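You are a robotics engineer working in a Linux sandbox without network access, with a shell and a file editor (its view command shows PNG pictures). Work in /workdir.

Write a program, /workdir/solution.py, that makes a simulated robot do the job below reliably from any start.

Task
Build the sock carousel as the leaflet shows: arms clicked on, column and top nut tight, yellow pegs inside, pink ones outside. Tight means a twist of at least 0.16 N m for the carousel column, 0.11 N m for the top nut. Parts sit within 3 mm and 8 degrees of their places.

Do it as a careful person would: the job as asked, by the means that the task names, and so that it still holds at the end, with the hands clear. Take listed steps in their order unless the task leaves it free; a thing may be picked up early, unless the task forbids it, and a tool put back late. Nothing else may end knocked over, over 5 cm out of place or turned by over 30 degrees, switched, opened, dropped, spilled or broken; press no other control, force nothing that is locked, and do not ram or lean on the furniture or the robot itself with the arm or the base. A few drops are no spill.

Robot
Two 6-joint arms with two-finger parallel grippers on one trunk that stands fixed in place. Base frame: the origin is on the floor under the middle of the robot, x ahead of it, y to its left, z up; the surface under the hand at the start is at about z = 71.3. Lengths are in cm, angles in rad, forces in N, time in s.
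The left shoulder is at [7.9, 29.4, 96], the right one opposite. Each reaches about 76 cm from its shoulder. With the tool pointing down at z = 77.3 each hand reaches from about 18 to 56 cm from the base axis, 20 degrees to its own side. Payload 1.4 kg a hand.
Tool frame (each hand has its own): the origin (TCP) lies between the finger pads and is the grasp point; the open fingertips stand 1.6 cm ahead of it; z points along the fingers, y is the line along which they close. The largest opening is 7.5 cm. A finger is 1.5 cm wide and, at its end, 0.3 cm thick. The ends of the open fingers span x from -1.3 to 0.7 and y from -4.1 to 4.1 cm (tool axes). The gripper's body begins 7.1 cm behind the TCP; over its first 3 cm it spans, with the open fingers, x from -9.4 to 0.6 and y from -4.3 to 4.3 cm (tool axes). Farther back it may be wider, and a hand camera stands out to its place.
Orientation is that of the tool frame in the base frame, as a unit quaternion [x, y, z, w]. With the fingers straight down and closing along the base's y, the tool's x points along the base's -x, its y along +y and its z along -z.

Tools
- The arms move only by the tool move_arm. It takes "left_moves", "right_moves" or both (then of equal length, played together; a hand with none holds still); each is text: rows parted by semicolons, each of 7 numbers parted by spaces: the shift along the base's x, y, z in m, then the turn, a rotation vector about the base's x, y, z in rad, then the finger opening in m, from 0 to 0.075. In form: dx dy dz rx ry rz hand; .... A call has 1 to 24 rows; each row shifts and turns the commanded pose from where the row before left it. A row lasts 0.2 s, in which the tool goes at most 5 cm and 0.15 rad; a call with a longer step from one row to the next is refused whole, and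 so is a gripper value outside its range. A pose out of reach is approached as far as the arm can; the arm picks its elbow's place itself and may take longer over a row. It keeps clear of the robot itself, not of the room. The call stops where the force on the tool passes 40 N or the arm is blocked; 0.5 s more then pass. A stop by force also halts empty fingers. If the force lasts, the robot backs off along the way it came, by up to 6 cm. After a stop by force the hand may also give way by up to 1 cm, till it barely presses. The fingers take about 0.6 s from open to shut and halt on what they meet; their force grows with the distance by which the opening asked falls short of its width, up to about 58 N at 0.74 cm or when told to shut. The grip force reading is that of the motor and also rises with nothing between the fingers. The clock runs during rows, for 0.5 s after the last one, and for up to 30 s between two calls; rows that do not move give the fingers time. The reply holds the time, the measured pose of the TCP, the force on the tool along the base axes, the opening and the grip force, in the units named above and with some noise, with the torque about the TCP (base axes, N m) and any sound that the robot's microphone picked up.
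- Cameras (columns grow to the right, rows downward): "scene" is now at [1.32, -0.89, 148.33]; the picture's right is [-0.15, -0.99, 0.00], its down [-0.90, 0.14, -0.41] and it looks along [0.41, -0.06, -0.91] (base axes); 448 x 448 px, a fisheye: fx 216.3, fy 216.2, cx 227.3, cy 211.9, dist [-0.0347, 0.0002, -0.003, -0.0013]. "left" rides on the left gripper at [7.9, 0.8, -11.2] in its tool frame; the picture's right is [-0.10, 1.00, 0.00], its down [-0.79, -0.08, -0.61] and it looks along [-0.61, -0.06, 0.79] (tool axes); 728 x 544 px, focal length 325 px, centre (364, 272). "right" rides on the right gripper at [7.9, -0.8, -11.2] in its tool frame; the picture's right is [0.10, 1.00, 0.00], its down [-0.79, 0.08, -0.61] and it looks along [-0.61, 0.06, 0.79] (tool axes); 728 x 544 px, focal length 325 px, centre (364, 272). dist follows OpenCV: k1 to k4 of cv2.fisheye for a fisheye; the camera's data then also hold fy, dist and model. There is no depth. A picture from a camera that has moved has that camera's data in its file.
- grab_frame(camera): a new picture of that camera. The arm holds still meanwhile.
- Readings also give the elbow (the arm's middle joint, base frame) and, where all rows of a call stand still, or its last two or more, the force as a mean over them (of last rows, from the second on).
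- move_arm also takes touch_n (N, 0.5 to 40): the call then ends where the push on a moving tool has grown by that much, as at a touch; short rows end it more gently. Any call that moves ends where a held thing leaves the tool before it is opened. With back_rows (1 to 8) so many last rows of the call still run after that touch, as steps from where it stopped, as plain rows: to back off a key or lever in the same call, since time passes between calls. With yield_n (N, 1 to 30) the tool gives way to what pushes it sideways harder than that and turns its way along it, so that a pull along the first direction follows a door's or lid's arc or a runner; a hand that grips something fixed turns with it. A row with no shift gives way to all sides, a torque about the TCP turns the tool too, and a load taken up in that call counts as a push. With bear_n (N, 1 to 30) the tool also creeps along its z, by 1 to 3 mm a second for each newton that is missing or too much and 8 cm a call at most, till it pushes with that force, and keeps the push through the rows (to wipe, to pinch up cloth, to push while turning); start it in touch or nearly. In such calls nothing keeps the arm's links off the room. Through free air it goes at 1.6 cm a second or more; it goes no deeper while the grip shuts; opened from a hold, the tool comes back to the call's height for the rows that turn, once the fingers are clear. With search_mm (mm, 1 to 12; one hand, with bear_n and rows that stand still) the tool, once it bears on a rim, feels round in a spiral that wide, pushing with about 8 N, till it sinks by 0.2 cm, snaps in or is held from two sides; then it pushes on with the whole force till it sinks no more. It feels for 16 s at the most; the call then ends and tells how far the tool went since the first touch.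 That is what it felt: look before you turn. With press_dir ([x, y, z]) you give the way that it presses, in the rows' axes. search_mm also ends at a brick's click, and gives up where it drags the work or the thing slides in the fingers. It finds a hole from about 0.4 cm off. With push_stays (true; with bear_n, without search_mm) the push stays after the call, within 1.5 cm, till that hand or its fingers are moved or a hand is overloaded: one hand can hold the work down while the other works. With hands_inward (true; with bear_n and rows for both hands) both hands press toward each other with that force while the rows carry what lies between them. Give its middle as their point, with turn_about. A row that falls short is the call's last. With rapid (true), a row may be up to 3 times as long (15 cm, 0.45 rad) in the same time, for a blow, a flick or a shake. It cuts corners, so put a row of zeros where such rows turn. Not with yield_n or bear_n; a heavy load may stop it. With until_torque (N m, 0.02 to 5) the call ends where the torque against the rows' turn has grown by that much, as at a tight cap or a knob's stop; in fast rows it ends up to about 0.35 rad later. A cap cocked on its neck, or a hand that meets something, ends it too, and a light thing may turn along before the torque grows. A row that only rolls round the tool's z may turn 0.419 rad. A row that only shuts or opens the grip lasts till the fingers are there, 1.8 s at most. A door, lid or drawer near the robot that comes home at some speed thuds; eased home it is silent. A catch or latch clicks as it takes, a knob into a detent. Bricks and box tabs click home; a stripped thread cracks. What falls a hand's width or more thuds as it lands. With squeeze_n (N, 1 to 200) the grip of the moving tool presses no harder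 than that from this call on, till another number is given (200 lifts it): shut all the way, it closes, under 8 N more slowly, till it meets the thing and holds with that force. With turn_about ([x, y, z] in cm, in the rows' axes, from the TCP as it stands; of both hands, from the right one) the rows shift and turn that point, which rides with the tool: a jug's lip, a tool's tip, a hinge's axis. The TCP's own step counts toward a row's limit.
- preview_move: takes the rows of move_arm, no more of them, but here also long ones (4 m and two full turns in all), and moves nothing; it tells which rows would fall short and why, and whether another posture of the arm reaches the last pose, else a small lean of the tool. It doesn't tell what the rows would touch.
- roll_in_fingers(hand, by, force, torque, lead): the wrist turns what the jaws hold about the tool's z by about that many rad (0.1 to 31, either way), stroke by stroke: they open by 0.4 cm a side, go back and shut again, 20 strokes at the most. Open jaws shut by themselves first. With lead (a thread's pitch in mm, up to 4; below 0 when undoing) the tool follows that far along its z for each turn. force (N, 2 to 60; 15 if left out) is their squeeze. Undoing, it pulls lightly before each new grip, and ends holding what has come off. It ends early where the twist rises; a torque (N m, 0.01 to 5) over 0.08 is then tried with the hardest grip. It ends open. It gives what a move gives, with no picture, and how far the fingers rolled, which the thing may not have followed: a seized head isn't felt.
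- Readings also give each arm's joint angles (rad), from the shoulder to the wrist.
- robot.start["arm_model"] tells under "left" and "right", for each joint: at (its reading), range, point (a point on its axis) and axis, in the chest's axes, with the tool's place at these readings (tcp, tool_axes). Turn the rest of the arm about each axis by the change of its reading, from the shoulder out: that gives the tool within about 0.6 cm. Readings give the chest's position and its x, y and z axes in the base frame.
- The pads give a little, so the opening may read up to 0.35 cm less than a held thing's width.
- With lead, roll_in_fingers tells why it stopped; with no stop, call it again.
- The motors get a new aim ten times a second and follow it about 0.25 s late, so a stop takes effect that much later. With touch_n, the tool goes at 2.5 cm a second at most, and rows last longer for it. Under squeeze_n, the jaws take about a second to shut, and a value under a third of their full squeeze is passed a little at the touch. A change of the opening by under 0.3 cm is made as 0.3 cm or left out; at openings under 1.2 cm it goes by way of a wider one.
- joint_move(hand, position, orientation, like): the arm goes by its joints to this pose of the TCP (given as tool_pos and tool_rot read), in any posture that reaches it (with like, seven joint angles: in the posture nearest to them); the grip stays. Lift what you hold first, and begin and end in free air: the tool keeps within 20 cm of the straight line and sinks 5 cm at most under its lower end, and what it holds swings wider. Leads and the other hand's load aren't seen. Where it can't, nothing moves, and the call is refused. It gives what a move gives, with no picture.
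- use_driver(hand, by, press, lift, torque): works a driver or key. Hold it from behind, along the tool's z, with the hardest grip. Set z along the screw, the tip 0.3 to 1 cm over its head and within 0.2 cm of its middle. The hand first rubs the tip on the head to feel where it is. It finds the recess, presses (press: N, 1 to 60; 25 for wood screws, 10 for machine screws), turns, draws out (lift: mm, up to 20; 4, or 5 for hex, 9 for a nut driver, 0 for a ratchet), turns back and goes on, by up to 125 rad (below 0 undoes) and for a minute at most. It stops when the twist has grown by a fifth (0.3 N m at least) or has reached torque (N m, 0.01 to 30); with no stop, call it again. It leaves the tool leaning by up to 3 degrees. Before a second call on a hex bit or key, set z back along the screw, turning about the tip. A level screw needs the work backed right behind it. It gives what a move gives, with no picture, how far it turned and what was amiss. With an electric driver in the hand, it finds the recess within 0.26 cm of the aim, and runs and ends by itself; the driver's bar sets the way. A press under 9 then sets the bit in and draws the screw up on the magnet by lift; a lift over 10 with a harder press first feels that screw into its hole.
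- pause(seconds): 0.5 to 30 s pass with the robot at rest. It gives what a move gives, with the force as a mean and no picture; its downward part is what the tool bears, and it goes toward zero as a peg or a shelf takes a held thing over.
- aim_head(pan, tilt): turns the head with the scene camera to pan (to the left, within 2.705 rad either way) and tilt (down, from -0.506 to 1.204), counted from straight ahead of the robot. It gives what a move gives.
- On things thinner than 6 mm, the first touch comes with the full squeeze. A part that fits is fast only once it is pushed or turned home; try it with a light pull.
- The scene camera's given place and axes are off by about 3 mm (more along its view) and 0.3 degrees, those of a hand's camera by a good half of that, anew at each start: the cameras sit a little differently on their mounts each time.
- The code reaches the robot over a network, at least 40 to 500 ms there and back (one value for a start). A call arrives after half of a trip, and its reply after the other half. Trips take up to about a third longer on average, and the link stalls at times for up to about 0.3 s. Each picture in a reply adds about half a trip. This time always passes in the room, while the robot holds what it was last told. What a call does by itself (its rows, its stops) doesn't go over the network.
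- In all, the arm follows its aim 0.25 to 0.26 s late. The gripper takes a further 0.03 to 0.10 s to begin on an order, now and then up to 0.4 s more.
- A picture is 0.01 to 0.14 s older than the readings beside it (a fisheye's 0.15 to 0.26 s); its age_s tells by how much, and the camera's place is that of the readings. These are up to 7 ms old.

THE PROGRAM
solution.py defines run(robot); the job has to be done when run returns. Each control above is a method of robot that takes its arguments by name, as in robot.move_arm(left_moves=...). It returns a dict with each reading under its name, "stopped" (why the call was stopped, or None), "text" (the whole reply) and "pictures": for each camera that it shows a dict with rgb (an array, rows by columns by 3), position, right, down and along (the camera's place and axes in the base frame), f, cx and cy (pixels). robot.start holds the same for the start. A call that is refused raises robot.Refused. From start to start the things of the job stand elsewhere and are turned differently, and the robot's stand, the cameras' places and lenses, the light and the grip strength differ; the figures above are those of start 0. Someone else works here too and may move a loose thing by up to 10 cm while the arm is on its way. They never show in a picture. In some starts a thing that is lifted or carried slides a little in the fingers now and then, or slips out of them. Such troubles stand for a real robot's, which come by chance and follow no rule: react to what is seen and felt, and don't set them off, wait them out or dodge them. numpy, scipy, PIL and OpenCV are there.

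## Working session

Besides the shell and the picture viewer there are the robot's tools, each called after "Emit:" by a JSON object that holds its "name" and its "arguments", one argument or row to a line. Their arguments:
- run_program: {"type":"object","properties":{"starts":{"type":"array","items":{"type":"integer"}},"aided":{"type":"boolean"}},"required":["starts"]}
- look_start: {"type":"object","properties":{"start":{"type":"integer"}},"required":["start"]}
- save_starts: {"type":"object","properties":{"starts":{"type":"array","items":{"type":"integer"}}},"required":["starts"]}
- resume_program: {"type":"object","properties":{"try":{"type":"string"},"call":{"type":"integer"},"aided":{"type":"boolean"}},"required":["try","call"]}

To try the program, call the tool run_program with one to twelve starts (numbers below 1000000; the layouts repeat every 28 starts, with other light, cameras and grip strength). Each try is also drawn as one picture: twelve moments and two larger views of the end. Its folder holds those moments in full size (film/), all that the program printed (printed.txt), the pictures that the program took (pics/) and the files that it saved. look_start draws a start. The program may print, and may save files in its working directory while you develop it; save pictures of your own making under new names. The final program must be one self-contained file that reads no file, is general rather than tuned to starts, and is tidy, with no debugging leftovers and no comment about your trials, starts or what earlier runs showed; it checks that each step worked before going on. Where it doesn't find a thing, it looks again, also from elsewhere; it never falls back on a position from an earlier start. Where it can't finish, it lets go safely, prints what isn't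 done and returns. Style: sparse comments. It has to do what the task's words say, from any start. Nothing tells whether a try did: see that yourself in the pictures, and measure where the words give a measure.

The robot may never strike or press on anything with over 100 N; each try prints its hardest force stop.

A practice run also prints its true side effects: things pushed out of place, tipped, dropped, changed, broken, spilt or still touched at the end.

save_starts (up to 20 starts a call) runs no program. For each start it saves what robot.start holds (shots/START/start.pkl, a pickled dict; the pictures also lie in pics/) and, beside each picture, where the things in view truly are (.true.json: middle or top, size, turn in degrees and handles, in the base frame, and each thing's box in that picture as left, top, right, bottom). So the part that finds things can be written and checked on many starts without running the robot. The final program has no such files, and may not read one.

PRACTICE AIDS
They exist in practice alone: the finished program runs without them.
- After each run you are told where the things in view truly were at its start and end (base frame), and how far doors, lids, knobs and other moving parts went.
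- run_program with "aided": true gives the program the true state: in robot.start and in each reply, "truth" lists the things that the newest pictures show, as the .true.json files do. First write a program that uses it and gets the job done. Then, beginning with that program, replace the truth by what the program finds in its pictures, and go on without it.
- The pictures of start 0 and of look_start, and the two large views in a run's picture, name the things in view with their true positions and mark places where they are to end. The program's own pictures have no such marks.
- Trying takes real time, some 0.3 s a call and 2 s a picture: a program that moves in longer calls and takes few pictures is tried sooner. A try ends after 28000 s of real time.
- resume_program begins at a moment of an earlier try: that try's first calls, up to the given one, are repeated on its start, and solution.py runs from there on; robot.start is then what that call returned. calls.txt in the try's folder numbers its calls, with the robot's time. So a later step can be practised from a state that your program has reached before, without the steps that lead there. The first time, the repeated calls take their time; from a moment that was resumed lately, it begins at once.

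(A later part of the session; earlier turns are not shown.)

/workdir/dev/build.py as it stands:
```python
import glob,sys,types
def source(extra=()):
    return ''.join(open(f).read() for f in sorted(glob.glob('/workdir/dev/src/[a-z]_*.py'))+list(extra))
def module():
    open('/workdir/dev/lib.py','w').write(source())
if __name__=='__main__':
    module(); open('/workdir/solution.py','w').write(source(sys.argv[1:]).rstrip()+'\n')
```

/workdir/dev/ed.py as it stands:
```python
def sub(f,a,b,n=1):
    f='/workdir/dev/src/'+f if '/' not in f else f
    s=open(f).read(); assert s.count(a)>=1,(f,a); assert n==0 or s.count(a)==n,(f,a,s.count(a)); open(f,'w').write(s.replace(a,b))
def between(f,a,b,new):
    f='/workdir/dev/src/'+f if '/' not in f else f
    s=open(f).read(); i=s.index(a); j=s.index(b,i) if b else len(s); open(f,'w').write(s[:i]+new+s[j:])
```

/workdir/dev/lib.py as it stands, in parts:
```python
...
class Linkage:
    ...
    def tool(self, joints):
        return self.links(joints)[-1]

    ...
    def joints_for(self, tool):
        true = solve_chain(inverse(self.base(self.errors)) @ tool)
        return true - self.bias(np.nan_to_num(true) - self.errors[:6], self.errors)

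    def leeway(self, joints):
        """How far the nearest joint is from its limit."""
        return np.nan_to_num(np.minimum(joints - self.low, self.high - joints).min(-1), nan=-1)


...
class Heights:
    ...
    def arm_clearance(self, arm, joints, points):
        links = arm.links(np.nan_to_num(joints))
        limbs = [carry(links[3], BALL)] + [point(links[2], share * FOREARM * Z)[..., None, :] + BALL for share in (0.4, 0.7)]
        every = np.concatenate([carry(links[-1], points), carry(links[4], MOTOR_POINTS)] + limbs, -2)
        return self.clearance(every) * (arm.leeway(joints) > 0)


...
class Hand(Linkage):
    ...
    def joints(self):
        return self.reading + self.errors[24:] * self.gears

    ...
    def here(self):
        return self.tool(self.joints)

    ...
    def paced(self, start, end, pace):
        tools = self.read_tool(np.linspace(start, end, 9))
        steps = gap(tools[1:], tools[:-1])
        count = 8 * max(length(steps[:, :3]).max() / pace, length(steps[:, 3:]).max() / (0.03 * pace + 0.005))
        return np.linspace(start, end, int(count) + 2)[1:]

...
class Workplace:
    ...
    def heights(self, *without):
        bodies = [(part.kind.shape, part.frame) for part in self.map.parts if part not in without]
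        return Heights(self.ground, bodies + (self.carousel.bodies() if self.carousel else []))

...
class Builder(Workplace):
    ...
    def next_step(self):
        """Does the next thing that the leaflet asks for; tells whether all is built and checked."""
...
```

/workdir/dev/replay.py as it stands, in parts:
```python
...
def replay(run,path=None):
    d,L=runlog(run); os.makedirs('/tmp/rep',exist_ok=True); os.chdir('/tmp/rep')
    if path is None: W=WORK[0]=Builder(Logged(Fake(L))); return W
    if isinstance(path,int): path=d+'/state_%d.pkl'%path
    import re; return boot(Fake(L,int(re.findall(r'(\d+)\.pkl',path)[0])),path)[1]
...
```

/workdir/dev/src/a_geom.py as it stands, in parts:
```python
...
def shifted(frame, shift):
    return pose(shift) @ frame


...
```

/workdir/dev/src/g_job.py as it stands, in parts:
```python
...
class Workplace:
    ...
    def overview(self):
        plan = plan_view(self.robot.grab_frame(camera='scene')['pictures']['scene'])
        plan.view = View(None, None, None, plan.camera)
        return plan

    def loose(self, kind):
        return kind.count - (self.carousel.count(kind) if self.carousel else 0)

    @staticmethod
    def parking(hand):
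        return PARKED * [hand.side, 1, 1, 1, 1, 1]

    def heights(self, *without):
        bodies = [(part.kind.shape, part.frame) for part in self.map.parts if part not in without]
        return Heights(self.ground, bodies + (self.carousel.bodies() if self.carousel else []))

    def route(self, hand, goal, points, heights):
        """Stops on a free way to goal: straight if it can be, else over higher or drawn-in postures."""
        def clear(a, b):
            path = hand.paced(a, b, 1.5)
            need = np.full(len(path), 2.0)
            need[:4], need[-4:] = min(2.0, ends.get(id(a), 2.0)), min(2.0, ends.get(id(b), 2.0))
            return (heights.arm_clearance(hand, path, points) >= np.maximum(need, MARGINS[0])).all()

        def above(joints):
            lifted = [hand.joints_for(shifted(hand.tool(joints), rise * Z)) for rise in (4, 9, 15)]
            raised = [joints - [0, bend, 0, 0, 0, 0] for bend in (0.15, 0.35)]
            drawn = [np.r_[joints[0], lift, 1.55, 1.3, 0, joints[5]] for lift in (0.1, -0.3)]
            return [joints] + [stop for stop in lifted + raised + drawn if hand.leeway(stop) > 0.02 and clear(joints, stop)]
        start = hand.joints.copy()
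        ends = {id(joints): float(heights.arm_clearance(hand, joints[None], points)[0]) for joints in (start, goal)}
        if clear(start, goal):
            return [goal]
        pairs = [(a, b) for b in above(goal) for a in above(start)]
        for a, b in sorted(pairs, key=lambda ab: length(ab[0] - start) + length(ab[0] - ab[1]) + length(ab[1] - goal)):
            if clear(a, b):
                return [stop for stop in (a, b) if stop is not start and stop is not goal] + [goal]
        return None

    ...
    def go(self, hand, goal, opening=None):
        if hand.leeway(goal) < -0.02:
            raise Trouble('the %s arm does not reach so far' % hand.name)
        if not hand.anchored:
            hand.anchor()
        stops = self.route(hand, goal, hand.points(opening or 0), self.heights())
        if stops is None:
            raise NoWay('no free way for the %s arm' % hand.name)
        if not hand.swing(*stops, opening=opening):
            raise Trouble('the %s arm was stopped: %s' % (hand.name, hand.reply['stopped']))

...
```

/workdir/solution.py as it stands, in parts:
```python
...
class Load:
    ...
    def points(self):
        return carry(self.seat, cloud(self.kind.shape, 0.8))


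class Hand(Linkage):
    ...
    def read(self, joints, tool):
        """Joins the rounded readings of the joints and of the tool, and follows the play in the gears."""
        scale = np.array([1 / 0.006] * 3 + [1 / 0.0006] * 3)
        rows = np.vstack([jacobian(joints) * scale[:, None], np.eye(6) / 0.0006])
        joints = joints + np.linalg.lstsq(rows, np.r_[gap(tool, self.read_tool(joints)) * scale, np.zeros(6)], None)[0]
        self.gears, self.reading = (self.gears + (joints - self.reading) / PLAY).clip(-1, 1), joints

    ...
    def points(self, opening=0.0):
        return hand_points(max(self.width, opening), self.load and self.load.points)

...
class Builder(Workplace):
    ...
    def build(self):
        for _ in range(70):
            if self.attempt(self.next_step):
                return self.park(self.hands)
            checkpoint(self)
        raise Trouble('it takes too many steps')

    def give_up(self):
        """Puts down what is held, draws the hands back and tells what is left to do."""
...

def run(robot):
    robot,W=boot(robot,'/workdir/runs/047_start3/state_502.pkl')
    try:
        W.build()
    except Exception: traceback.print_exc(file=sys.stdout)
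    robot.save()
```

View /workdir/runs/050_start3/film.png

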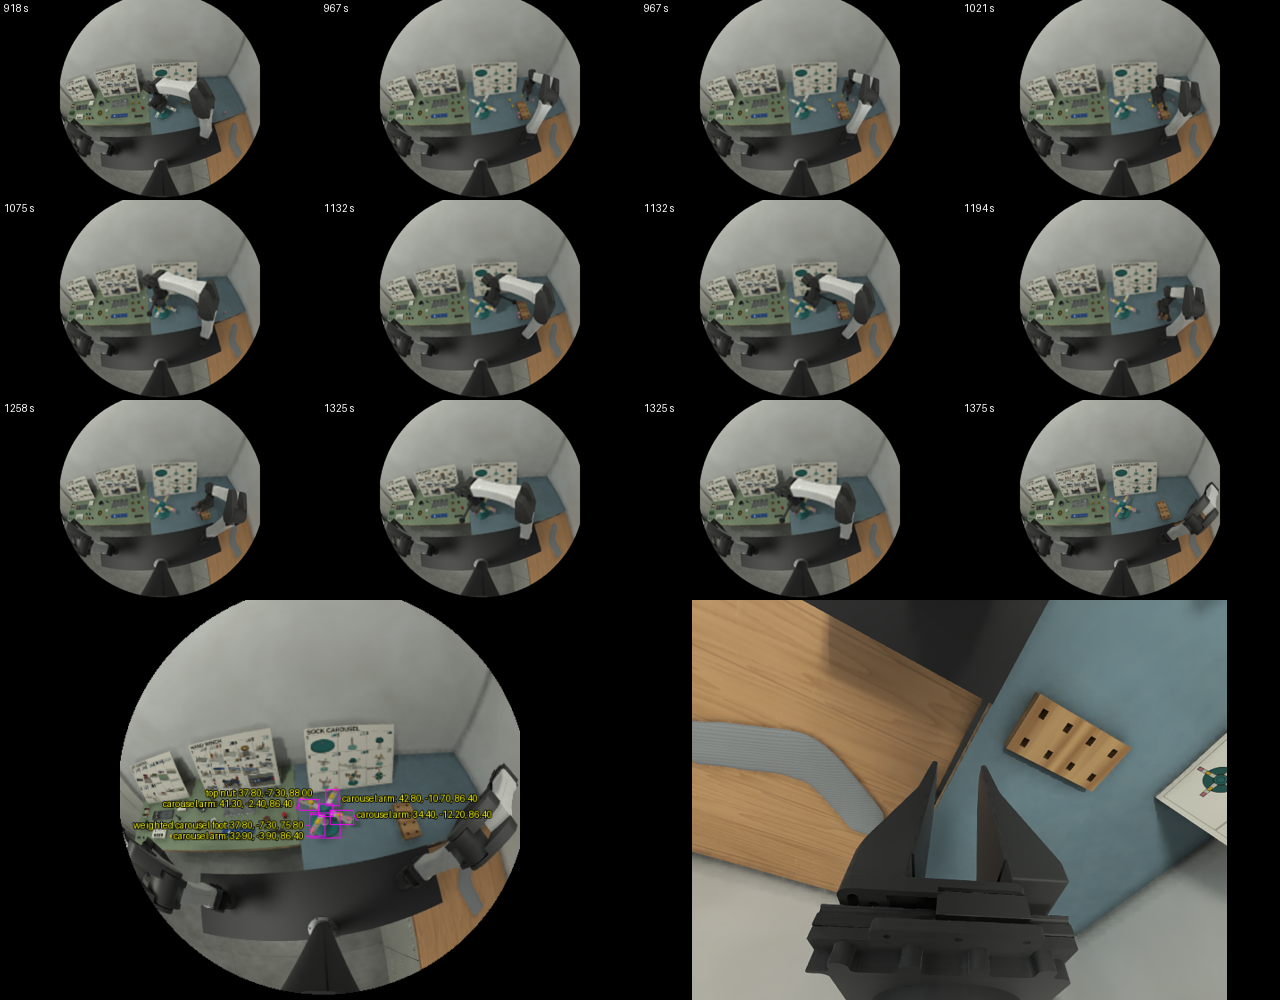

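```bash
cd /workdir && ls -la runs/04*/log.pkl runs/050*/log.pkl | awk '{print $5,$9}'; sed -n '/\[726\]/,$p' runs/050_start3/trace.txt | cut -c1-230; cat > /tmp/t1.py <<'E'
from replay import *
W=replay('50',675)
orig=Workplace.route
def route(self,hand,goal,points,heights):
    r=orig(self,hand,goal,points,heights)
    if r is None:
        print('start',hand.joints,heights.arm_clearance(hand,hand.joints[None],points),hand.here[:3,3],'goal',goal,heights.arm_clearance(hand,goal[None],points),hand.leeway(hand.joints))
        for rise in (4,9,15):
            j=hand.joints_for(shifted(hand.tool(hand.joints),rise*Z)); print(rise,j,hand.leeway(j),heights.arm_clearance(hand,hand.paced(hand.joints,j,1.5),points))
        for b in (0.15,.35):
            j=hand.joints-[0,b,0,0,0,0]; print(b,j,hand.leeway(j),heights.arm_clearance(hand,hand.paced(hand.joints,j,1.5),points))
        print(hand.low,hand.high); raise SystemExit
    return r
Workplace.route=route
W.next_step()
E
dev/py /tmp/t1.py
```

```text
1193499 runs/040_start16/log.pkl
1748694 runs/041_start16/log.pkl
3505123 runs/042_start16/log.pkl
6628508 runs/043_start16/log.pkl
10328727 runs/044_start16/log.pkl
5967919 runs/045_start16/log.pkl
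7616608 runs/046_start16/log.pkl
24849052 runs/048_start2/log.pkl
35075561 runs/050_start3/log.pkl
[726] confirm pink peg 0.96 57.34 1.00 [ 0.01  0.06  0.03  0.   -0.   -0.01] [-0.    0.02  0.03]
[728] pick miss [ 0.11 -0.03  0.05 -0.   -0.   -0.  ]
[732]    held 0.91 53.94 [0.75 0.1  5.88]
[732]    arm 0.94 35.00 [-0.03  0.02  0.04  0.    0.   -0.  ]
   [732] met 0.90/83 0.86/77 0.94/35 dz 0.07 spun [0.03 0.02 0.11] [  0.2  -1.2 -37.4] [(-36.0, 0)]  ERR pink lean 10 along -0.23 prior -0.19 lat 0.13
[732]    miss [ 6.09  6.35 -4.    0.02 -0.53 -0.26]
[735]    held 0.86 52.94 [0.83 0.08 5.86]
[735]    arm 0.94 45.00 [-0.05  0.03  0.07  0.    0.   -0.  ]
   [735] met 0.87/76 0.89/86 0.94/45 dz 0.06 spun [0.02 0.01 0.14] [  0.5  -1.3 -37.4] [(-36.0, 0)]  ERR pink lean 10 along -0.22 prior -0.17 lat 0.13
[735]    miss [-0.39  1.36  0.46  0.22 -0.21  0.04]
[739]    held 0.91 52.94 [0.77 0.07 5.88]
[739]    arm 0.95 43.00 [-0.05  0.03  0.07  0.    0.   -0.  ]
   [739] met 0.90/76 0.91/87 0.95/43 dz 0.08 spun [ 0.04 -0.    0.14] [  0.5  -1.4 -37.2] [(-36.0, 0)]  ERR pink lean 10 along -0.25 prior -0.22 lat 0.17
[739]    miss [-0.16  0.8   0.42  0.26 -0.08 -0.08]
[740] dip 0.10 [-2.9 -4.   3.8] [([30.3, -1.6, 89.4], 143.0, 1, 86.7)]
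[741]    arm 0.93 43.00 [-0.05  0.03  0.06  0.    0.   -0.  ]
   [741] met 0.95/78 0.93/88 0.93/43 dz -0.03 spun [0.02 0.03 0.17] [ -0.1  -2.1 -37.3] [(-36.0, 1)]  ERR pink lean 10 along -0.13 prior -0.10 lat 0.07
[741] sunk -0.15 [0. 0. 0.]
[743]    held 0.98 53.94 [0.81 0.07 5.86]
[743]    arm 0.94 43.00 [-0.01  0.06  0.03  0.    0.    0.01]
   [743] met 0.91/74 0.91/90 0.94/43 dz 0.09 spun [0.06 0.   0.14] [  0.3  -1.5 -37.1] [(-36.0, 0)]  ERR pink lean 10 along -0.40 prior -0.35 lat 0.15
[743]    miss [ 0.19  9.21  0.02  0.66 -0.3   0.19]
[748]    held 0.86 54.95 [0.93 0.05 5.83]
[748]    arm 0.86 43.00 [-0.06 -0.01  0.04 -0.    0.01 -0.01]
   [748] met 0.91/67 0.84/103 0.86/43 dz 0.10 spun [-0.01 -0.02  0.15] [  0.3  -1.3 -37.3] [(-36.0, 0)]  ERR pink lean 10 along -0.37 prior -0.27 lat 0.19
[748]    miss [ 0.64 -0.14  0.22  0.26  0.29  0.25]
[749] dip 0.19 [-2.4 -3.3  2.6] [([30.2, -1.5, 89.4], 141.0, 5, 86.6)]
[750]    arm 0.90 39.00 [-0.05  0.05  0.06  0.    0.    0.  ]
   [750] met 0.90/71 0.86/92 0.90/39 dz -0.00 spun [-0.   -0.05  0.15] [ -0.4  -2.  -37.5] [(-36.0, 1)]  ERR pink lean 10 along -0.25 prior -0.16 lat 0.16
[750] sunk -0.18 [-0.08  0.05  0.14]
[752]    held 0.90 53.97 [1.11 0.03 5.76]
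[752]    arm 0.89 43.00 [-0.01  0.05  0.05  0.   -0.    0.01]
   [752] met 0.90/74 0.88/106 0.89/43 dz 0.08 spun [0.07 0.01 0.13] [  0.3  -1.2 -36.3] [(-35.0, 0)]  ERR pink lean 10 along -0.43 prior -0.26 lat 0.16
[752]    miss [ 1.72  2.26 -0.55  0.97 -0.35  0.81]
[757]    held 0.96 51.94 [0.72 0.04 5.88]
[757]    arm 0.90 50.00 [-0.04  0.03  0.04  0.    0.   -0.  ]
   [757] met 0.94/74 0.88/110 0.90/50 dz 0.09 spun [-0.   -0.05  0.12] [  0.1  -1.  -36.8] [(-35.0, 0)]  ERR pink lean 10 along -0.19 prior -0.16 lat 0.03
[757]    miss [-2.69 -0.11 -0.44  0.75  1.82  0.46]
[762]    held 0.96 50.94 [0.77 0.04 5.89]
[762]    arm 0.96 43.00 [-0.06 -0.    0.03 -0.    0.01 -0.01]
   [762] met 0.86/80 0.86/82 0.96/43 dz 0.04 spun [0.02 0.01 0.14] [  0.1  -0.9 -36.8] []  ERR pink lean 10 along -0.26 prior -0.24 lat 0.12
[762]    miss [ 0.7  -0.69 -0.1   0.66  0.6   1.1 ]
[767]    held 0.92 49.94 [0.81 0.03 5.88]
[767]    arm 0.94 42.00 [-0.01  0.05  0.05  0.   -0.    0.01]
   [767] met 0.90/82 0.85/90 0.94/42 dz 0.06 spun [0.01 0.01 0.12] [  0.1  -1.1 -36.6] []  ERR pink lean 10 along -0.24 prior -0.21 lat 0.10
[767]    miss [ 0.81  1.23 -0.15  0.9   0.41  1.32]
[772] dip 0.74 [-2.9 -3.1 -0.2] [([29.9, -1.5, 88.8], 139.0, 5, 86.0)]
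[773]    arm 0.78 31.00 [-0.05 -0.02  0.01 -0.    0.01 -0.01]
   [773] met 0.85/88 0.81/63 0.78/31 dz 0.02 spun [ 0.04 -0.02  0.19] [ -0.3  -2.2 -36. ] [(-35.0, 1)]  ERR pink lean 10 along -0.31 prior -0.28 lat 0.18
[773] sunk 0.36 [-0.1   0.08  0.17]
[774] press 6 2.02 [0. 5. 5.] [([29.9, -1.8, 87.4], 143.0, 3, 84.7)] [([37.8, -7.3, 82.1], -100.0, 0, 76.2)]
[775] press 6 0.92 [0.4 4.8 6.9] [([29.9, -1.8, 86.3], 144.0, 3, 83.6)] [([37.8, -7.3, 82.1], -100.0, 0, 76.2)]
[776] press 6 -0.11 [-2.1  2.4 10.3] [([29.9, -1.9, 85.3], 144.0, 3, 82.6)] [([37.8, -7.3, 82.1], -100.0, 0, 76.2)]
[777] press 6 -0.31 [-1.8  3.3 16.6] [([29.9, -1.9, 85.2], 144.0, 3, 82.5)] [([37.8, -7.3, 82.1], -100.0, 0, 76.2)]
[778] seated [-0.13  0.07 -0.01  0.    0.    0.01] [-0.3  0.7  4. ] [([29.9, -1.9, 85.4], 144.0, 3, 82.7)]
   [782] met 0.88/118 0.65/188 dz 0.10 spun [ 0.07 -0.04  0.16] [ -0.1  -1.6 -35.4] [(-34.0, 0)] 
[782]    arm 0.95 56.00 [-0.01 -0.01  0.11  0.    0.    0.  ]
[782] inspect pink peg 2 -0.03 met 0.69 41.11 colour 0.98 0.44
== state 782 t=1342 cpu=40 [('pink peg', 2)]
   [786] met 0.90/167 0.65/335 dz 0.13 spun [ 0.08 -0.02  0.06] [  0.3  -0.5 -34.8] [(-34.0, 0)] 
[786] inspect column 0 0.00 met 0.90 60.99 colour 0.90 0.50
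[786] inspect hub 0 0.10 met 0.93 28.00 colour 0.78 0.15
[786] inspect arm 3 -0.00 met 0.94 50.00 colour 0.80 0.68
[786] inspect arm 1 -0.05 met 0.85 35.00 colour 0.93 0.60
[786] inspect arm 2 -0.01 met 0.91 55.00 colour 0.71 0.60
[786] inspect arm 0 0.07 met 0.89 29.00 colour 0.75 0.42
[786] inspect nut 0 0.00 met 0.87 102.07 colour 1.00 0.99
[786]    arm 0.93 44.00 [-0.   -0.01 -0.01  0.02 -0.01  0.02]
[786] inspect yellow peg 3 -0.01 met 0.93 40.77 colour 0.93 0.60
[786]    arm 0.94 36.00 [-0.31 -0.42  0.   -0.02  0.02 -0.06]
[786] inspect yellow peg 1 0.04 met 0.50 26.73 colour 0.71 0.50
[786]    arm 0.86 24.00 [ 0.01  0.02 -0.   -0.    0.    0.  ]
[786] inspect yellow peg 0 -0.02 met 0.89 20.52 colour 0.99 0.38
[786]    arm 0.92 49.00 [-0. -0. -0. -0.  0. -0.]
[786] inspect yellow peg 2 -0.02 met 0.95 37.56 colour 0.96 0.44
[786]    arm 0.93 44.00 [ 0.   -0.01 -0.01  0.02 -0.01  0.02]
[786] inspect pink peg 3 0.02 met 0.81 40.81 colour 0.94 0.59
[786]    arm 0.94 35.00 [-0.29 -0.41 -0.01 -0.    0.01 -0.04]
[786] inspect pink peg 1 0.04 met 0.43 21.68 colour 0.77 0.40
[786]    arm 0.86 24.00 [ 0.01  0.02 -0.   -0.    0.    0.  ]
[786] inspect pink peg 0 -0.05 met 0.81 19.52 colour 0.86 0.42
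[786]    arm 0.92 49.00 [-0. -0. -0. -0.  0. -0.]
[786] inspect pink peg 2 0.06 met 0.93 43.17 colour 0.99 0.46
   [791] met 0.75/100 0.60/282 dz 0.11 spun [ 0.08 -0.02  0.01] [ -0.3  -0.7 -36.2] [(-34.0, 0)] 
[791] inspect hub 0 -0.04 met 0.71 27.00 colour 0.80 0.22
[791]    arm 0.91 45.00 [-0.35  0.21  0.03  0.01  0.01  0.03]
[791] inspect pink peg 0 0.08 met 0.59 41.91 colour 0.92 0.60
[675] move pink peg 1.95 right [0.] [0.25] [1.38] 0 [ 25.08 -36.32  76.64]
[677] confirm pink peg 0.95 37.11 0.98 [-0.05 -0.01  0.18  0.    0.   -0.  ] [-0.01  0.    0.02]
[679] confirm pink peg 0.77 48.54 0.99 [-0.04  0.   -0.01 -0.   -0.   -0.01] [ 0.   -0.   -0.01]
[680] pick miss [ 0.2  -0.09 -0.04 -0.   -0.01 -0.  ]
start [-0.33  0.01  2.39  0.66 -0.01 -0.06] [2.] [ 24.89 -36.23  83.97] goal [ 0.33  0.66  1.06  1.33 -0.03  0.97] [1.] 0.6617290253843939
4 [-0.33 -0.08  2.29  0.85 -0.01 -0.06] 0.687810818888955 [1. 2. 2.]
9 [-0.33 -0.13  2.13  1.06 -0.01 -0.06] 0.47360681260967574 [1. 1. 2. 2. 2. 2. 2.]
15 [-0.33 -0.15  1.91  1.3  -0.01 -0.06] 0.23258478074536781 [1. 1. 2. 2. 2. 2. 2. 2. 2. 2. 2.]
0.15 [-0.33 -0.14  2.39  0.66 -0.01 -0.06] 0.6617290253843939 [1.  0.6 0.6 1. ]
0.35 [-0.33 -0.34  2.39  0.66 -0.01 -0.06] 0.6617290253843939 [1.  0.6 1.  1.  2.  2.  2.  2. ]
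[-2.58 -1.54  0.42 -1.54 -1.54 -2.06] [3.02 2.06 3.05 1.54 1.54 2.06]
```

```bash
cd /workdir && cat > /tmp/e.py <<'E'
import sys; sys.path.insert(0,'/workdir/dev')
from ed import *
sub('g_job.py','''    def route(self, hand, goal, points, heights):''','''    @staticmethod
    def route(hand, goal, points, heights, margin):''')
sub('g_job.py','''            need = np.full(len(path), 2.0)
            need[:4], need[-4:] = min(2.0, ends.get(id(a), 2.0)), min(2.0, ends.get(id(b), 2.0))
''','''            need = np.full(len(path), margin)
            need[:4], need[-4:] = min(margin, ends.get(id(a), margin)), min(margin, ends.get(id(b), margin))
''')
sub('g_job.py','''        stops = self.route(hand, goal, hand.points(opening or 0), self.heights())
        if stops is None:''','''        points, heights = hand.points(opening or 0), self.heights()
        stops = next(filter(None, (self.route(hand, goal, points, heights, margin) for margin in (2.0, 1.0, 0.6))), None)
        if not stops:''')
open('/workdir/dev/final_main.py','w').write('''

def run(robot):
    builder = None
    try:
        builder = Builder(robot)
        builder.build()
        print('The carousel is built.')
    except (Trouble, robot.Refused) as trouble:
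        print('Stopped: %s. Not done: %s.' % (trouble, builder.give_up() if builder else 'everything'))
''')
open('/workdir/dev/final.py','w').write('''import ast,sys; sys.path.insert(0,'/workdir/dev')
import build
src=build.source().rstrip()+'\\n'+open('/workdir/dev/final_main.py').read(); lines=src.split('\\n'); drop=set()
for node in ast.walk(ast.parse(src)):
    if isinstance(node,ast.Expr) and isinstance(node.value,ast.Call) and getattr(node.value.func,'id','') in ('trace','debug','checkpoint') \\
       or isinstance(node,ast.Assign) and ast.unparse(node.targets[0]).startswith('LAST'):
        drop|=set(range(node.lineno-1,node.end_lineno))
out='\\n'.join(l for i,l in enumerate(lines) if i not in drop)
while '\\n\\n\\n\\n' in out: out=out.replace('\\n\\n\\n\\n','\\n\\n\\n')
open(sys.argv[1] if len(sys.argv)>1 else '/workdir/solution.py','w').write(out.rstrip()+'\\n')
''')
E
python3 /tmp/e.py; python3 dev/final.py /tmp/final.py && python3 -m pyflakes /tmp/final.py; wc /tmp/final.py; dev/go
```

```text
  2475  14634 124604 /tmp/final.py
python3.13: No module named pyflakes
```

Emit:
{"name": "run_program", "arguments": {
  "starts": [0,2,4,6,8,9],
  "aided": true
}}

```text
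start 0: the program ran to its end; ended at 613 s after 341 calls; force stops 1, the hardest at 98 N; side effects: cr foot is still touched; picture: runs/051_start0/film.png
truly, at the start (base frame, cm): weighted carousel foot middle [32.7, 24.5, 75.8], turned -36.0 degrees; carousel hub middle [74.6, 6.7, 75.1], turned 25.0 degrees; carousel arm middle [37.4, -1.4, 74.5], turned -51.0 degrees; carousel arm middle [27.2, 6.5, 74.5], turned 29.0 degrees; carousel arm middle [39.1, 6.8, 74.5], turned -41.0 degrees; carousel arm middle [48.4, 8.9, 74.5], turned 126.0 degrees; yellow sock peg middle [67.0, -0.1, 76.6], turned -161.0 degrees; yellow sock peg middle [54.3, -17.0, 76.6], turned 150.0 degrees; yellow sock peg middle [40.2, 12.0, 76.6], turned 37.0 degrees; yellow sock peg middle [59.5, -10.0, 76.6], turned 171.0 degrees; pink sock peg middle [46.7, 18.0, 76.6], turned -21.0 degrees; pink sock peg middle [59.4, -15.4, 76.6], turned -81.0 degrees; pink sock peg middle [41.8, -13.4, 76.6], turned -169.0 degrees; pink sock peg middle [29.6, 0.2, 76.6], turned 124.0 degrees; carousel column middle [55.8, 14.1, 75.6], turned -61.0 degrees; top nut middle [63.5, 6.6, 75.0], turned 138.0 degrees
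truly, at the end (base frame, cm): weighted carousel foot middle [53.2, 14.1, 79.6], turned -149.0 degrees; carousel arm middle [32.7, 1.5, 74.5], turned -50.0 degrees; carousel arm middle [27.2, 6.5, 74.5], turned 29.0 degrees; carousel arm middle [39.1, 6.8, 74.5], turned -41.0 degrees; carousel arm middle [47.0, 7.4, 74.5], turned 149.0 degrees; carousel column middle [55.9, 9.0, 76.8], turned -6.0 degrees; top nut middle [43.6, -1.2, 75.0], turned 94.0 degrees; peg block middle [50.8, -5.0, 75.2], turned -45.0 degrees; carousel leaflet middle [59.6, 32.9, 87.3], turned -45.0 degrees; sock middle [42.3, -53.2, 71.8], its own corners (two of the hem, then the upper outer ends) [[60.1, -45.8, 72.2], [39.4, -44.7, 71.5], [26.9, -66.0, 71.6], [34.3, -69.4, 71.7]], the middle of its top edge [46.2, -49.8, 71.5], 100% lying open
Trying again: the column is not held properly
Trying again: the column is not held properly
Trying again: the column is not held properly
Trying again: the left arm was stopped: stopped in row 5 (left hand): the held thing left the tool; the commanded pose is now the measured one
Trying again: something is in the way of the hub
Trying again: the hub is not where it was
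Trying again: the hub is not where it was
Trying again: the hub is not where it was
Trying again: the hub is not where it was
Trying again: the hub is not where it was
Trying again: the hub is not where it was
Trying again: the hub is not where it was
Traceback (most recent call last):
  File "solution.py", line 2593, in run
    W.build()
    ~~~~~~~^^
  File "solution.py", line 2397, in build
    if self.attempt(self.next_step):
       ~~~~~~~~~~~~^^^^^^^^^^^^^^^^
  File "solution.py", line 2366, in attempt
    raise Trouble('too many setbacks')
<run_path>.Trouble: too many setbacks

start 2: the program ran to its end; ended at 2409 s after 1387 calls; force stops 0; side effects: none; picture: runs/051_start2/film.png
truly, at the start (base frame, cm): weighted carousel foot middle [28.6, 16.6, 75.8], turned -42.0 degrees; carousel hub middle [68.2, -13.9, 75.1], turned 139.0 degrees; carousel arm middle [33.2, -7.7, 74.5], turned 118.0 degrees; carousel arm middle [38.7, -3.7, 74.5], turned 114.0 degrees; carousel arm middle [43.9, 0.0, 74.5], turned -42.0 degrees; carousel arm middle [44.2, 5.4, 74.5], turned -43.0 degrees; yellow sock peg middle [39.6, -12.7, 76.6], turned 122.0 degrees; yellow sock peg middle [52.8, 4.4, 76.6], turned 142.0 degrees; yellow sock peg middle [60.3, -16.3, 76.6], turned -68.0 degrees; yellow sock peg middle [56.6, -20.5, 76.6], turned 108.0 degrees; pink sock peg middle [46.9, -22.4, 76.6], turned -145.0 degrees; pink sock peg middle [55.9, 1.8, 76.6], turned -89.0 degrees; pink sock peg middle [62.7, -22.4, 76.6], turned 139.0 degrees; pink sock peg middle [58.4, -25.0, 76.6], turned -119.0 degrees; carousel column middle [43.2, 19.7, 75.6], turned -53.0 degrees; top nut middle [66.2, -1.9, 75.0], turned 133.0 degrees
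truly, at the end (base frame, cm): weighted carousel foot middle [28.6, 16.6, 75.8], turned -42.0 degrees; carousel arm middle [26.2, 22.1, 86.4], turned 113.0 degrees; carousel arm middle [31.3, 11.3, 86.4], turned -63.0 degrees; carousel arm middle [34.1, 18.9, 86.4], turned 21.0 degrees; carousel arm middle [23.2, 14.1, 86.4], turned -156.0 degrees; yellow sock peg middle [34.1, 18.9, 85.6], turned -159.0 degrees; yellow sock peg middle [26.2, 22.1, 85.6], turned 112.0 degrees; yellow sock peg middle [31.2, 11.3, 85.6], turned -64.0 degrees; pink sock peg middle [32.9, 8.0, 85.6], turned -63.0 degrees; pink sock peg middle [37.6, 20.2, 85.6], turned 21.0 degrees; pink sock peg middle [24.8, 25.5, 85.6], turned -65.0 degrees; carousel column middle [28.6, 16.6, 82.1], turned 81.0 degrees; top nut middle [28.6, 16.6, 88.0], turned 123.0 degrees; peg block middle [50.9, -12.0, 75.2], turned -45.0 degrees; winch leaflet middle [21.8, 67.1, 88.7], turned -45.0 degrees; spacer sleeve middle [23.3, 49.5, 76.3], turned -45.0 degrees
Trying again: the column has not stayed in its place
Not seen to sit home: hub
Trying again: the column is not to be seen
Trying again: the column is not to be seen
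Trying again: the column is not to be seen
Trying again: the column is not to be seen
Trying again: the column is not to be seen
Trying again: the column is not to be seen
Trying again: the column is not to be seen
Trying again: the column is not to be seen
Traceback (most recent call last):
  File "solution.py", line 2593, in run
    W.build()
    ~~~~~~~^^
  File "solution.py", line 2397, in build
    if self.attempt(self.next_step):
       ~~~~~~~~~~~~^^^^^^^^^^^^^^^^
  File "solution.py", line 2366, in attempt
    raise Trouble('too many setbacks')
<run_path>.Trouble: too many setbacks

start 4: the program ran to its end; ended at 3594 s after 1842 calls; force stops 0; side effects: none; picture: runs/051_start4/film.png
truly, at the start (base frame, cm): weighted carousel foot middle [28.9, 16.9, 75.8], turned -47.0 degrees; carousel hub middle [48.3, 14.9, 75.1], turned -132.0 degrees; carousel arm middle [32.4, -6.7, 74.5], turned -34.0 degrees; carousel arm middle [35.3, -0.9, 74.5], turned -47.0 degrees; carousel arm middle [40.3, 0.6, 74.5], turned -38.0 degrees; carousel arm middle [70.5, -4.1, 74.5], turned -6.0 degrees; yellow sock peg middle [61.8, -24.1, 76.6], turned -107.0 degrees; yellow sock peg middle [25.9, -0.1, 76.6], turned -67.0 degrees; yellow sock peg middle [64.0, 0.8, 76.6], turned 13.0 degrees; yellow sock peg middle [43.1, -7.5, 76.6], turned 120.0 degrees; pink sock peg middle [58.8, -28.0, 76.6], turned -64.0 degrees; pink sock peg middle [45.0, -21.1, 76.6], turned 169.0 degrees; pink sock peg middle [48.2, 2.1, 76.6], turned 155.0 degrees; carousel column middle [42.1, 22.9, 75.6], turned 93.0 degrees; top nut middle [59.5, 4.4, 75.0], turned 139.0 degrees; sock middle [42.3, -60.3, 71.8], its own corners (two of the hem, then the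 upper outer ends) [[60.1, -52.8, 72.2], [39.4, -51.7, 71.5], [26.9, -73.1, 71.6], [34.3, -76.5, 71.7]], the middle of its top edge [46.2, -56.8, 71.5], 100% lying open
truly, at the end (base frame, cm): weighted carousel foot middle [28.9, 16.9, 75.8], turned -47.0 degrees; carousel hub middle [29.0, 17.0, 85.8], turned -138.0 degrees; carousel arm middle [33.0, 12.5, 86.4], turned -47.0 degrees; carousel arm middle [25.0, 21.5, 86.4], turned 131.0 degrees; carousel arm middle [33.4, 21.0, 86.4], turned 43.0 degrees; carousel arm middle [24.5, 13.0, 86.4], turned -139.0 degrees; yellow sock peg middle [33.3, 21.0, 85.6], turned 43.0 degrees; yellow sock peg middle [33.0, 12.6, 85.6], turned 133.0 degrees; yellow sock peg middle [24.5, 13.0, 85.6], turned -140.0 degrees; yellow sock peg middle [25.0, 21.4, 85.6], turned -48.0 degrees; pink sock peg middle [35.5, 9.9, 85.6], turned 132.0 degrees; pink sock peg middle [36.0, 23.5, 85.6], turned 42.0 degrees; pink sock peg middle [22.6, 24.2, 85.6], turned -49.0 degrees; pink sock peg middle [21.7, 10.7, 85.6], turned 41.0 degrees; carousel column middle [28.9, 16.9, 82.1], turned -140.0 degrees; top nut middle [28.9, 16.9, 88.0], turned 139.0 degrees
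Trying again: the arm is not where it was
Trying again: the arm is not where it was
Trying again: the arm does not go in
Trying again: the arm does not go in
Trying again: the arm does not go in
Trying again: the yellow peg is not where it was
Trying again: the pink peg is not where it was
Trying again: the column has not stayed in its place
Trying again: the column is not to be seen
Trying again: the column is not to be seen
Trying again: the column is not to be seen
Trying again: the column is not to be seen
Trying again: the column is not to be seen
Trying again: the column is not to be seen
Trying again: the column is not to be seen
Traceback (most recent call last):
  File "solution.py", line 2593, in run
    W.build()
    ~~~~~~~^^
  File "solution.py", line 2397, in build
    if self.attempt(self.next_step):
       ~~~~~~~~~~~~^^^^^^^^^^^^^^^^
  File "solution.py", line 2366, in attempt
    raise Trouble('too many setbacks')
<run_path>.Trouble: too many setbacks

start 6: the program ran to its end; ended at 1278 s after 684 calls; force stops 0; side effects: none; picture: runs/051_start6/film.png
truly, at the start (base frame, cm): weighted carousel foot middle [25.9, 21.5, 75.8], turned -53.0 degrees; carousel hub middle [54.2, 7.2, 75.1], turned -45.0 degrees; carousel arm middle [32.0, 32.5, 74.5], turned 135.0 degrees; carousel arm middle [30.2, 2.2, 74.5], turned 42.0 degrees; carousel arm middle [48.7, -19.0, 74.5], turned 48.0 degrees; carousel arm middle [37.5, 9.2, 74.5], turned -15.0 degrees; yellow sock peg middle [59.8, 2.7, 76.6], turned 74.0 degrees; yellow sock peg middle [69.6, -7.6, 76.6], turned 21.0 degrees; yellow sock peg middle [21.2, 6.4, 76.6], turned 102.0 degrees; yellow sock peg middle [45.2, 4.4, 76.6], turned -170.0 degrees; pink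 sock peg middle [40.5, -3.9, 76.6], turned -137.0 degrees; pink sock peg middle [51.3, 1.9, 76.6], turned 100.0 degrees; pink sock peg middle [33.9, -2.0, 76.6], turned -47.0 degrees; pink sock peg middle [64.0, -5.5, 76.6], turned 145.0 degrees; carousel column middle [45.1, 16.3, 75.6], turned 127.0 degrees; top nut middle [67.8, 3.6, 75.0], turned -68.0 degrees
truly, at the end (base frame, cm): 
Trying again: the column is not where it was
Trying again: the yellow peg is not where it was
Trying again: the yellow peg is not where it was
Trying again: the yellow peg is not where it was
Trying again: the yellow peg is not where it was
Trying again: the carousel is not where it was
Trying again: row 1 steps farther than a row can; nothing moved
Trying again: the nut is not where it was
Trying again: the nut is not where it was
Trying again: the nut is not where it was
Trying again: the nut is not where it was
Trying again: the nut is not where it was
Trying again: the nut is not where it was
Traceback (most recent call last):
  File "solution.py", line 2593, in run
    W.build()
    ~~~~~~~^^
  File "solution.py", line 2397, in build
    if self.attempt(self.next_step):
       ~~~~~~~~~~~~^^^^^^^^^^^^^^^^
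  File "solution.py", line 2366, in attempt
    raise Trouble('too many setbacks')
<run_path>.Trouble: too many setbacks

start 8: the program ran to its end; ended at 1761 s after 1023 calls; force stops 0; side effects: none; picture: runs/051_start8/film.png
truly, at the start (base frame, cm): weighted carousel foot middle [41.0, -8.5, 75.8], turned -105.0 degrees; carousel hub middle [54.4, -37.5, 75.1], turned 36.0 degrees; carousel arm middle [36.8, -55.8, 74.5], turned -95.0 degrees; carousel arm middle [34.6, -30.2, 74.5], turned 87.0 degrees; carousel arm middle [40.1, -33.4, 74.5], turned -76.0 degrees; carousel arm middle [44.9, -30.0, 74.5], turned -92.0 degrees; yellow sock peg middle [31.2, -58.0, 76.6], turned 165.0 degrees; yellow sock peg middle [32.1, -22.3, 76.6], turned 131.0 degrees; yellow sock peg middle [55.7, -54.8, 76.6], turned 125.0 degrees; pink sock peg middle [55.3, -30.0, 76.6], turned -100.0 degrees; pink sock peg middle [29.5, -27.9, 76.6], turned 163.0 degrees; pink sock peg middle [28.2, -35.2, 76.6], turned 62.0 degrees; carousel column middle [56.0, -20.0, 75.6], turned -90.0 degrees; top nut middle [44.6, -55.0, 75.0], turned -51.0 degrees; peg block middle [37.5, -44.5, 75.2], turned -90.0 degrees; crank arm middle [41.5, 13.3, 75.4], turned -90.0 degrees
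truly, at the end (base frame, cm): weighted carousel foot middle [41.0, -8.3, 75.8], turned -107.0 degrees; carousel hub middle [41.0, -8.3, 85.8], turned 37.0 degrees; carousel arm middle [45.8, -4.8, 86.4], turned 36.0 degrees; carousel arm middle [37.5, -3.5, 86.4], turned 126.0 degrees; carousel arm middle [44.6, -13.1, 86.4], turned -53.0 degrees; carousel arm middle [36.3, -12.0, 86.4], turned -142.0 degrees; yellow sock peg middle [37.5, -3.5, 85.6], turned -55.0 degrees; yellow sock peg middle [45.8, -4.8, 85.6], turned -145.0 degrees; pink sock peg middle [33.4, -14.3, 85.6], turned -142.0 degrees; pink sock peg middle [48.8, -2.6, 85.6], turned 37.0 degrees; pink sock peg middle [35.3, -0.6, 85.6], turned 129.0 degrees; carousel column middle [41.0, -8.3, 82.1], turned 100.0 degrees; top nut middle [41.0, -8.3, 88.0], turned 31.0 degrees; peg block middle [37.5, -44.5, 75.2], turned -90.0 degrees; carousel leaflet middle [69.4, -24.0, 87.3], turned -90.0 degrees; winch bridge middle [43.5, 32.0, 74.4], turned -90.0 degrees
Trying again: the pink peg is not where it was
Trying again: the pink peg is not where it was
Trying again: the pink peg is not where it was
Trying again: the column has not stayed in its place
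Trying again: the column is not to be seen
Trying again: the column is not to be seen
Trying again: the column is not to be seen
Trying again: the column is not to be seen
Trying again: the column is not to be seen
Trying again: the column is not to be seen
Trying again: the column is not to be seen
Trying again: the column is not to be seen
Traceback (most recent call last):
  File "solution.py", line 2593, in run
    W.build()
    ~~~~~~~^^
  File "solution.py", line 2397, in build
    if self.attempt(self.next_step):
       ~~~~~~~~~~~~^^^^^^^^^^^^^^^^
  File "solution.py", line 2366, in attempt
    raise Trouble('too many setbacks')
<run_path>.Trouble: too many setbacks

start 9: the program ran to its end; ended at 1527 s after 871 calls; force stops 0; side effects: none; picture: runs/051_start9/film.png
truly, at the start (base frame, cm): weighted carousel foot middle [38.4, 6.6, 75.8], turned -110.0 degrees; carousel hub middle [47.4, -26.9, 75.1], turned -98.0 degrees; carousel arm middle [23.8, -11.9, 74.5], turned -73.0 degrees; carousel arm middle [29.3, -12.9, 74.5], turned -93.0 degrees; carousel arm middle [35.2, -17.5, 74.5], turned -100.0 degrees; carousel arm middle [39.9, -15.0, 74.5], turned -92.0 degrees; yellow sock peg middle [49.3, -38.6, 76.6], turned -94.0 degrees; yellow sock peg middle [34.9, -37.9, 76.6], turned -95.0 degrees; yellow sock peg middle [25.4, -19.9, 76.6], turned 44.0 degrees; yellow sock peg middle [23.4, 8.4, 76.6], turned -92.0 degrees; pink sock peg middle [25.8, 1.7, 76.6], turned -21.0 degrees; pink sock peg middle [31.8, -43.0, 76.6], turned -9.0 degrees; pink sock peg middle [32.8, -4.8, 76.6], turned 124.0 degrees; pink sock peg middle [41.5, -39.0, 76.6], turned 180.0 degrees; carousel column middle [48.6, -7.7, 75.6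], turned -127.0 degrees; top nut middle [59.0, -40.3, 75.0], turned 29.0 degrees
truly, at the end (base frame, cm): weighted carousel foot middle [38.4, 6.6, 75.8], turned -110.0 degrees; carousel hub middle [38.4, 6.6, 85.8], turned 99.0 degrees; carousel arm middle [32.5, 5.7, 86.4], turned -171.0 degrees; carousel arm middle [44.4, 7.4, 86.4], turned 8.0 degrees; carousel arm middle [37.6, 12.5, 86.4], turned 98.0 degrees; carousel arm middle [39.2, 0.6, 86.4], turned -83.0 degrees; yellow sock peg middle [37.6, 12.5, 85.6], turned 97.0 degrees; yellow sock peg middle [32.5, 5.7, 85.6], turned -171.0 degrees; yellow sock peg middle [44.3, 7.4, 85.6], turned -172.0 degrees; yellow sock peg middle [39.2, 0.7, 85.6], turned -84.0 degrees; pink sock peg middle [48.0, 7.9, 85.6], turned -172.0 degrees; pink sock peg middle [37.1, 16.1, 85.6], turned -83.0 degrees; pink sock peg middle [39.6, -3.0, 85.6], turned -84.0 degrees; carousel column middle [38.4, 6.6, 82.1], turned -50.0 degrees; top nut middle [38.4, 6.6, 88.0], turned 95.0 degrees; peg block middle [32.5, -29.5, 75.2], turned -90.0 degrees
Not seen to sit home: hub
```

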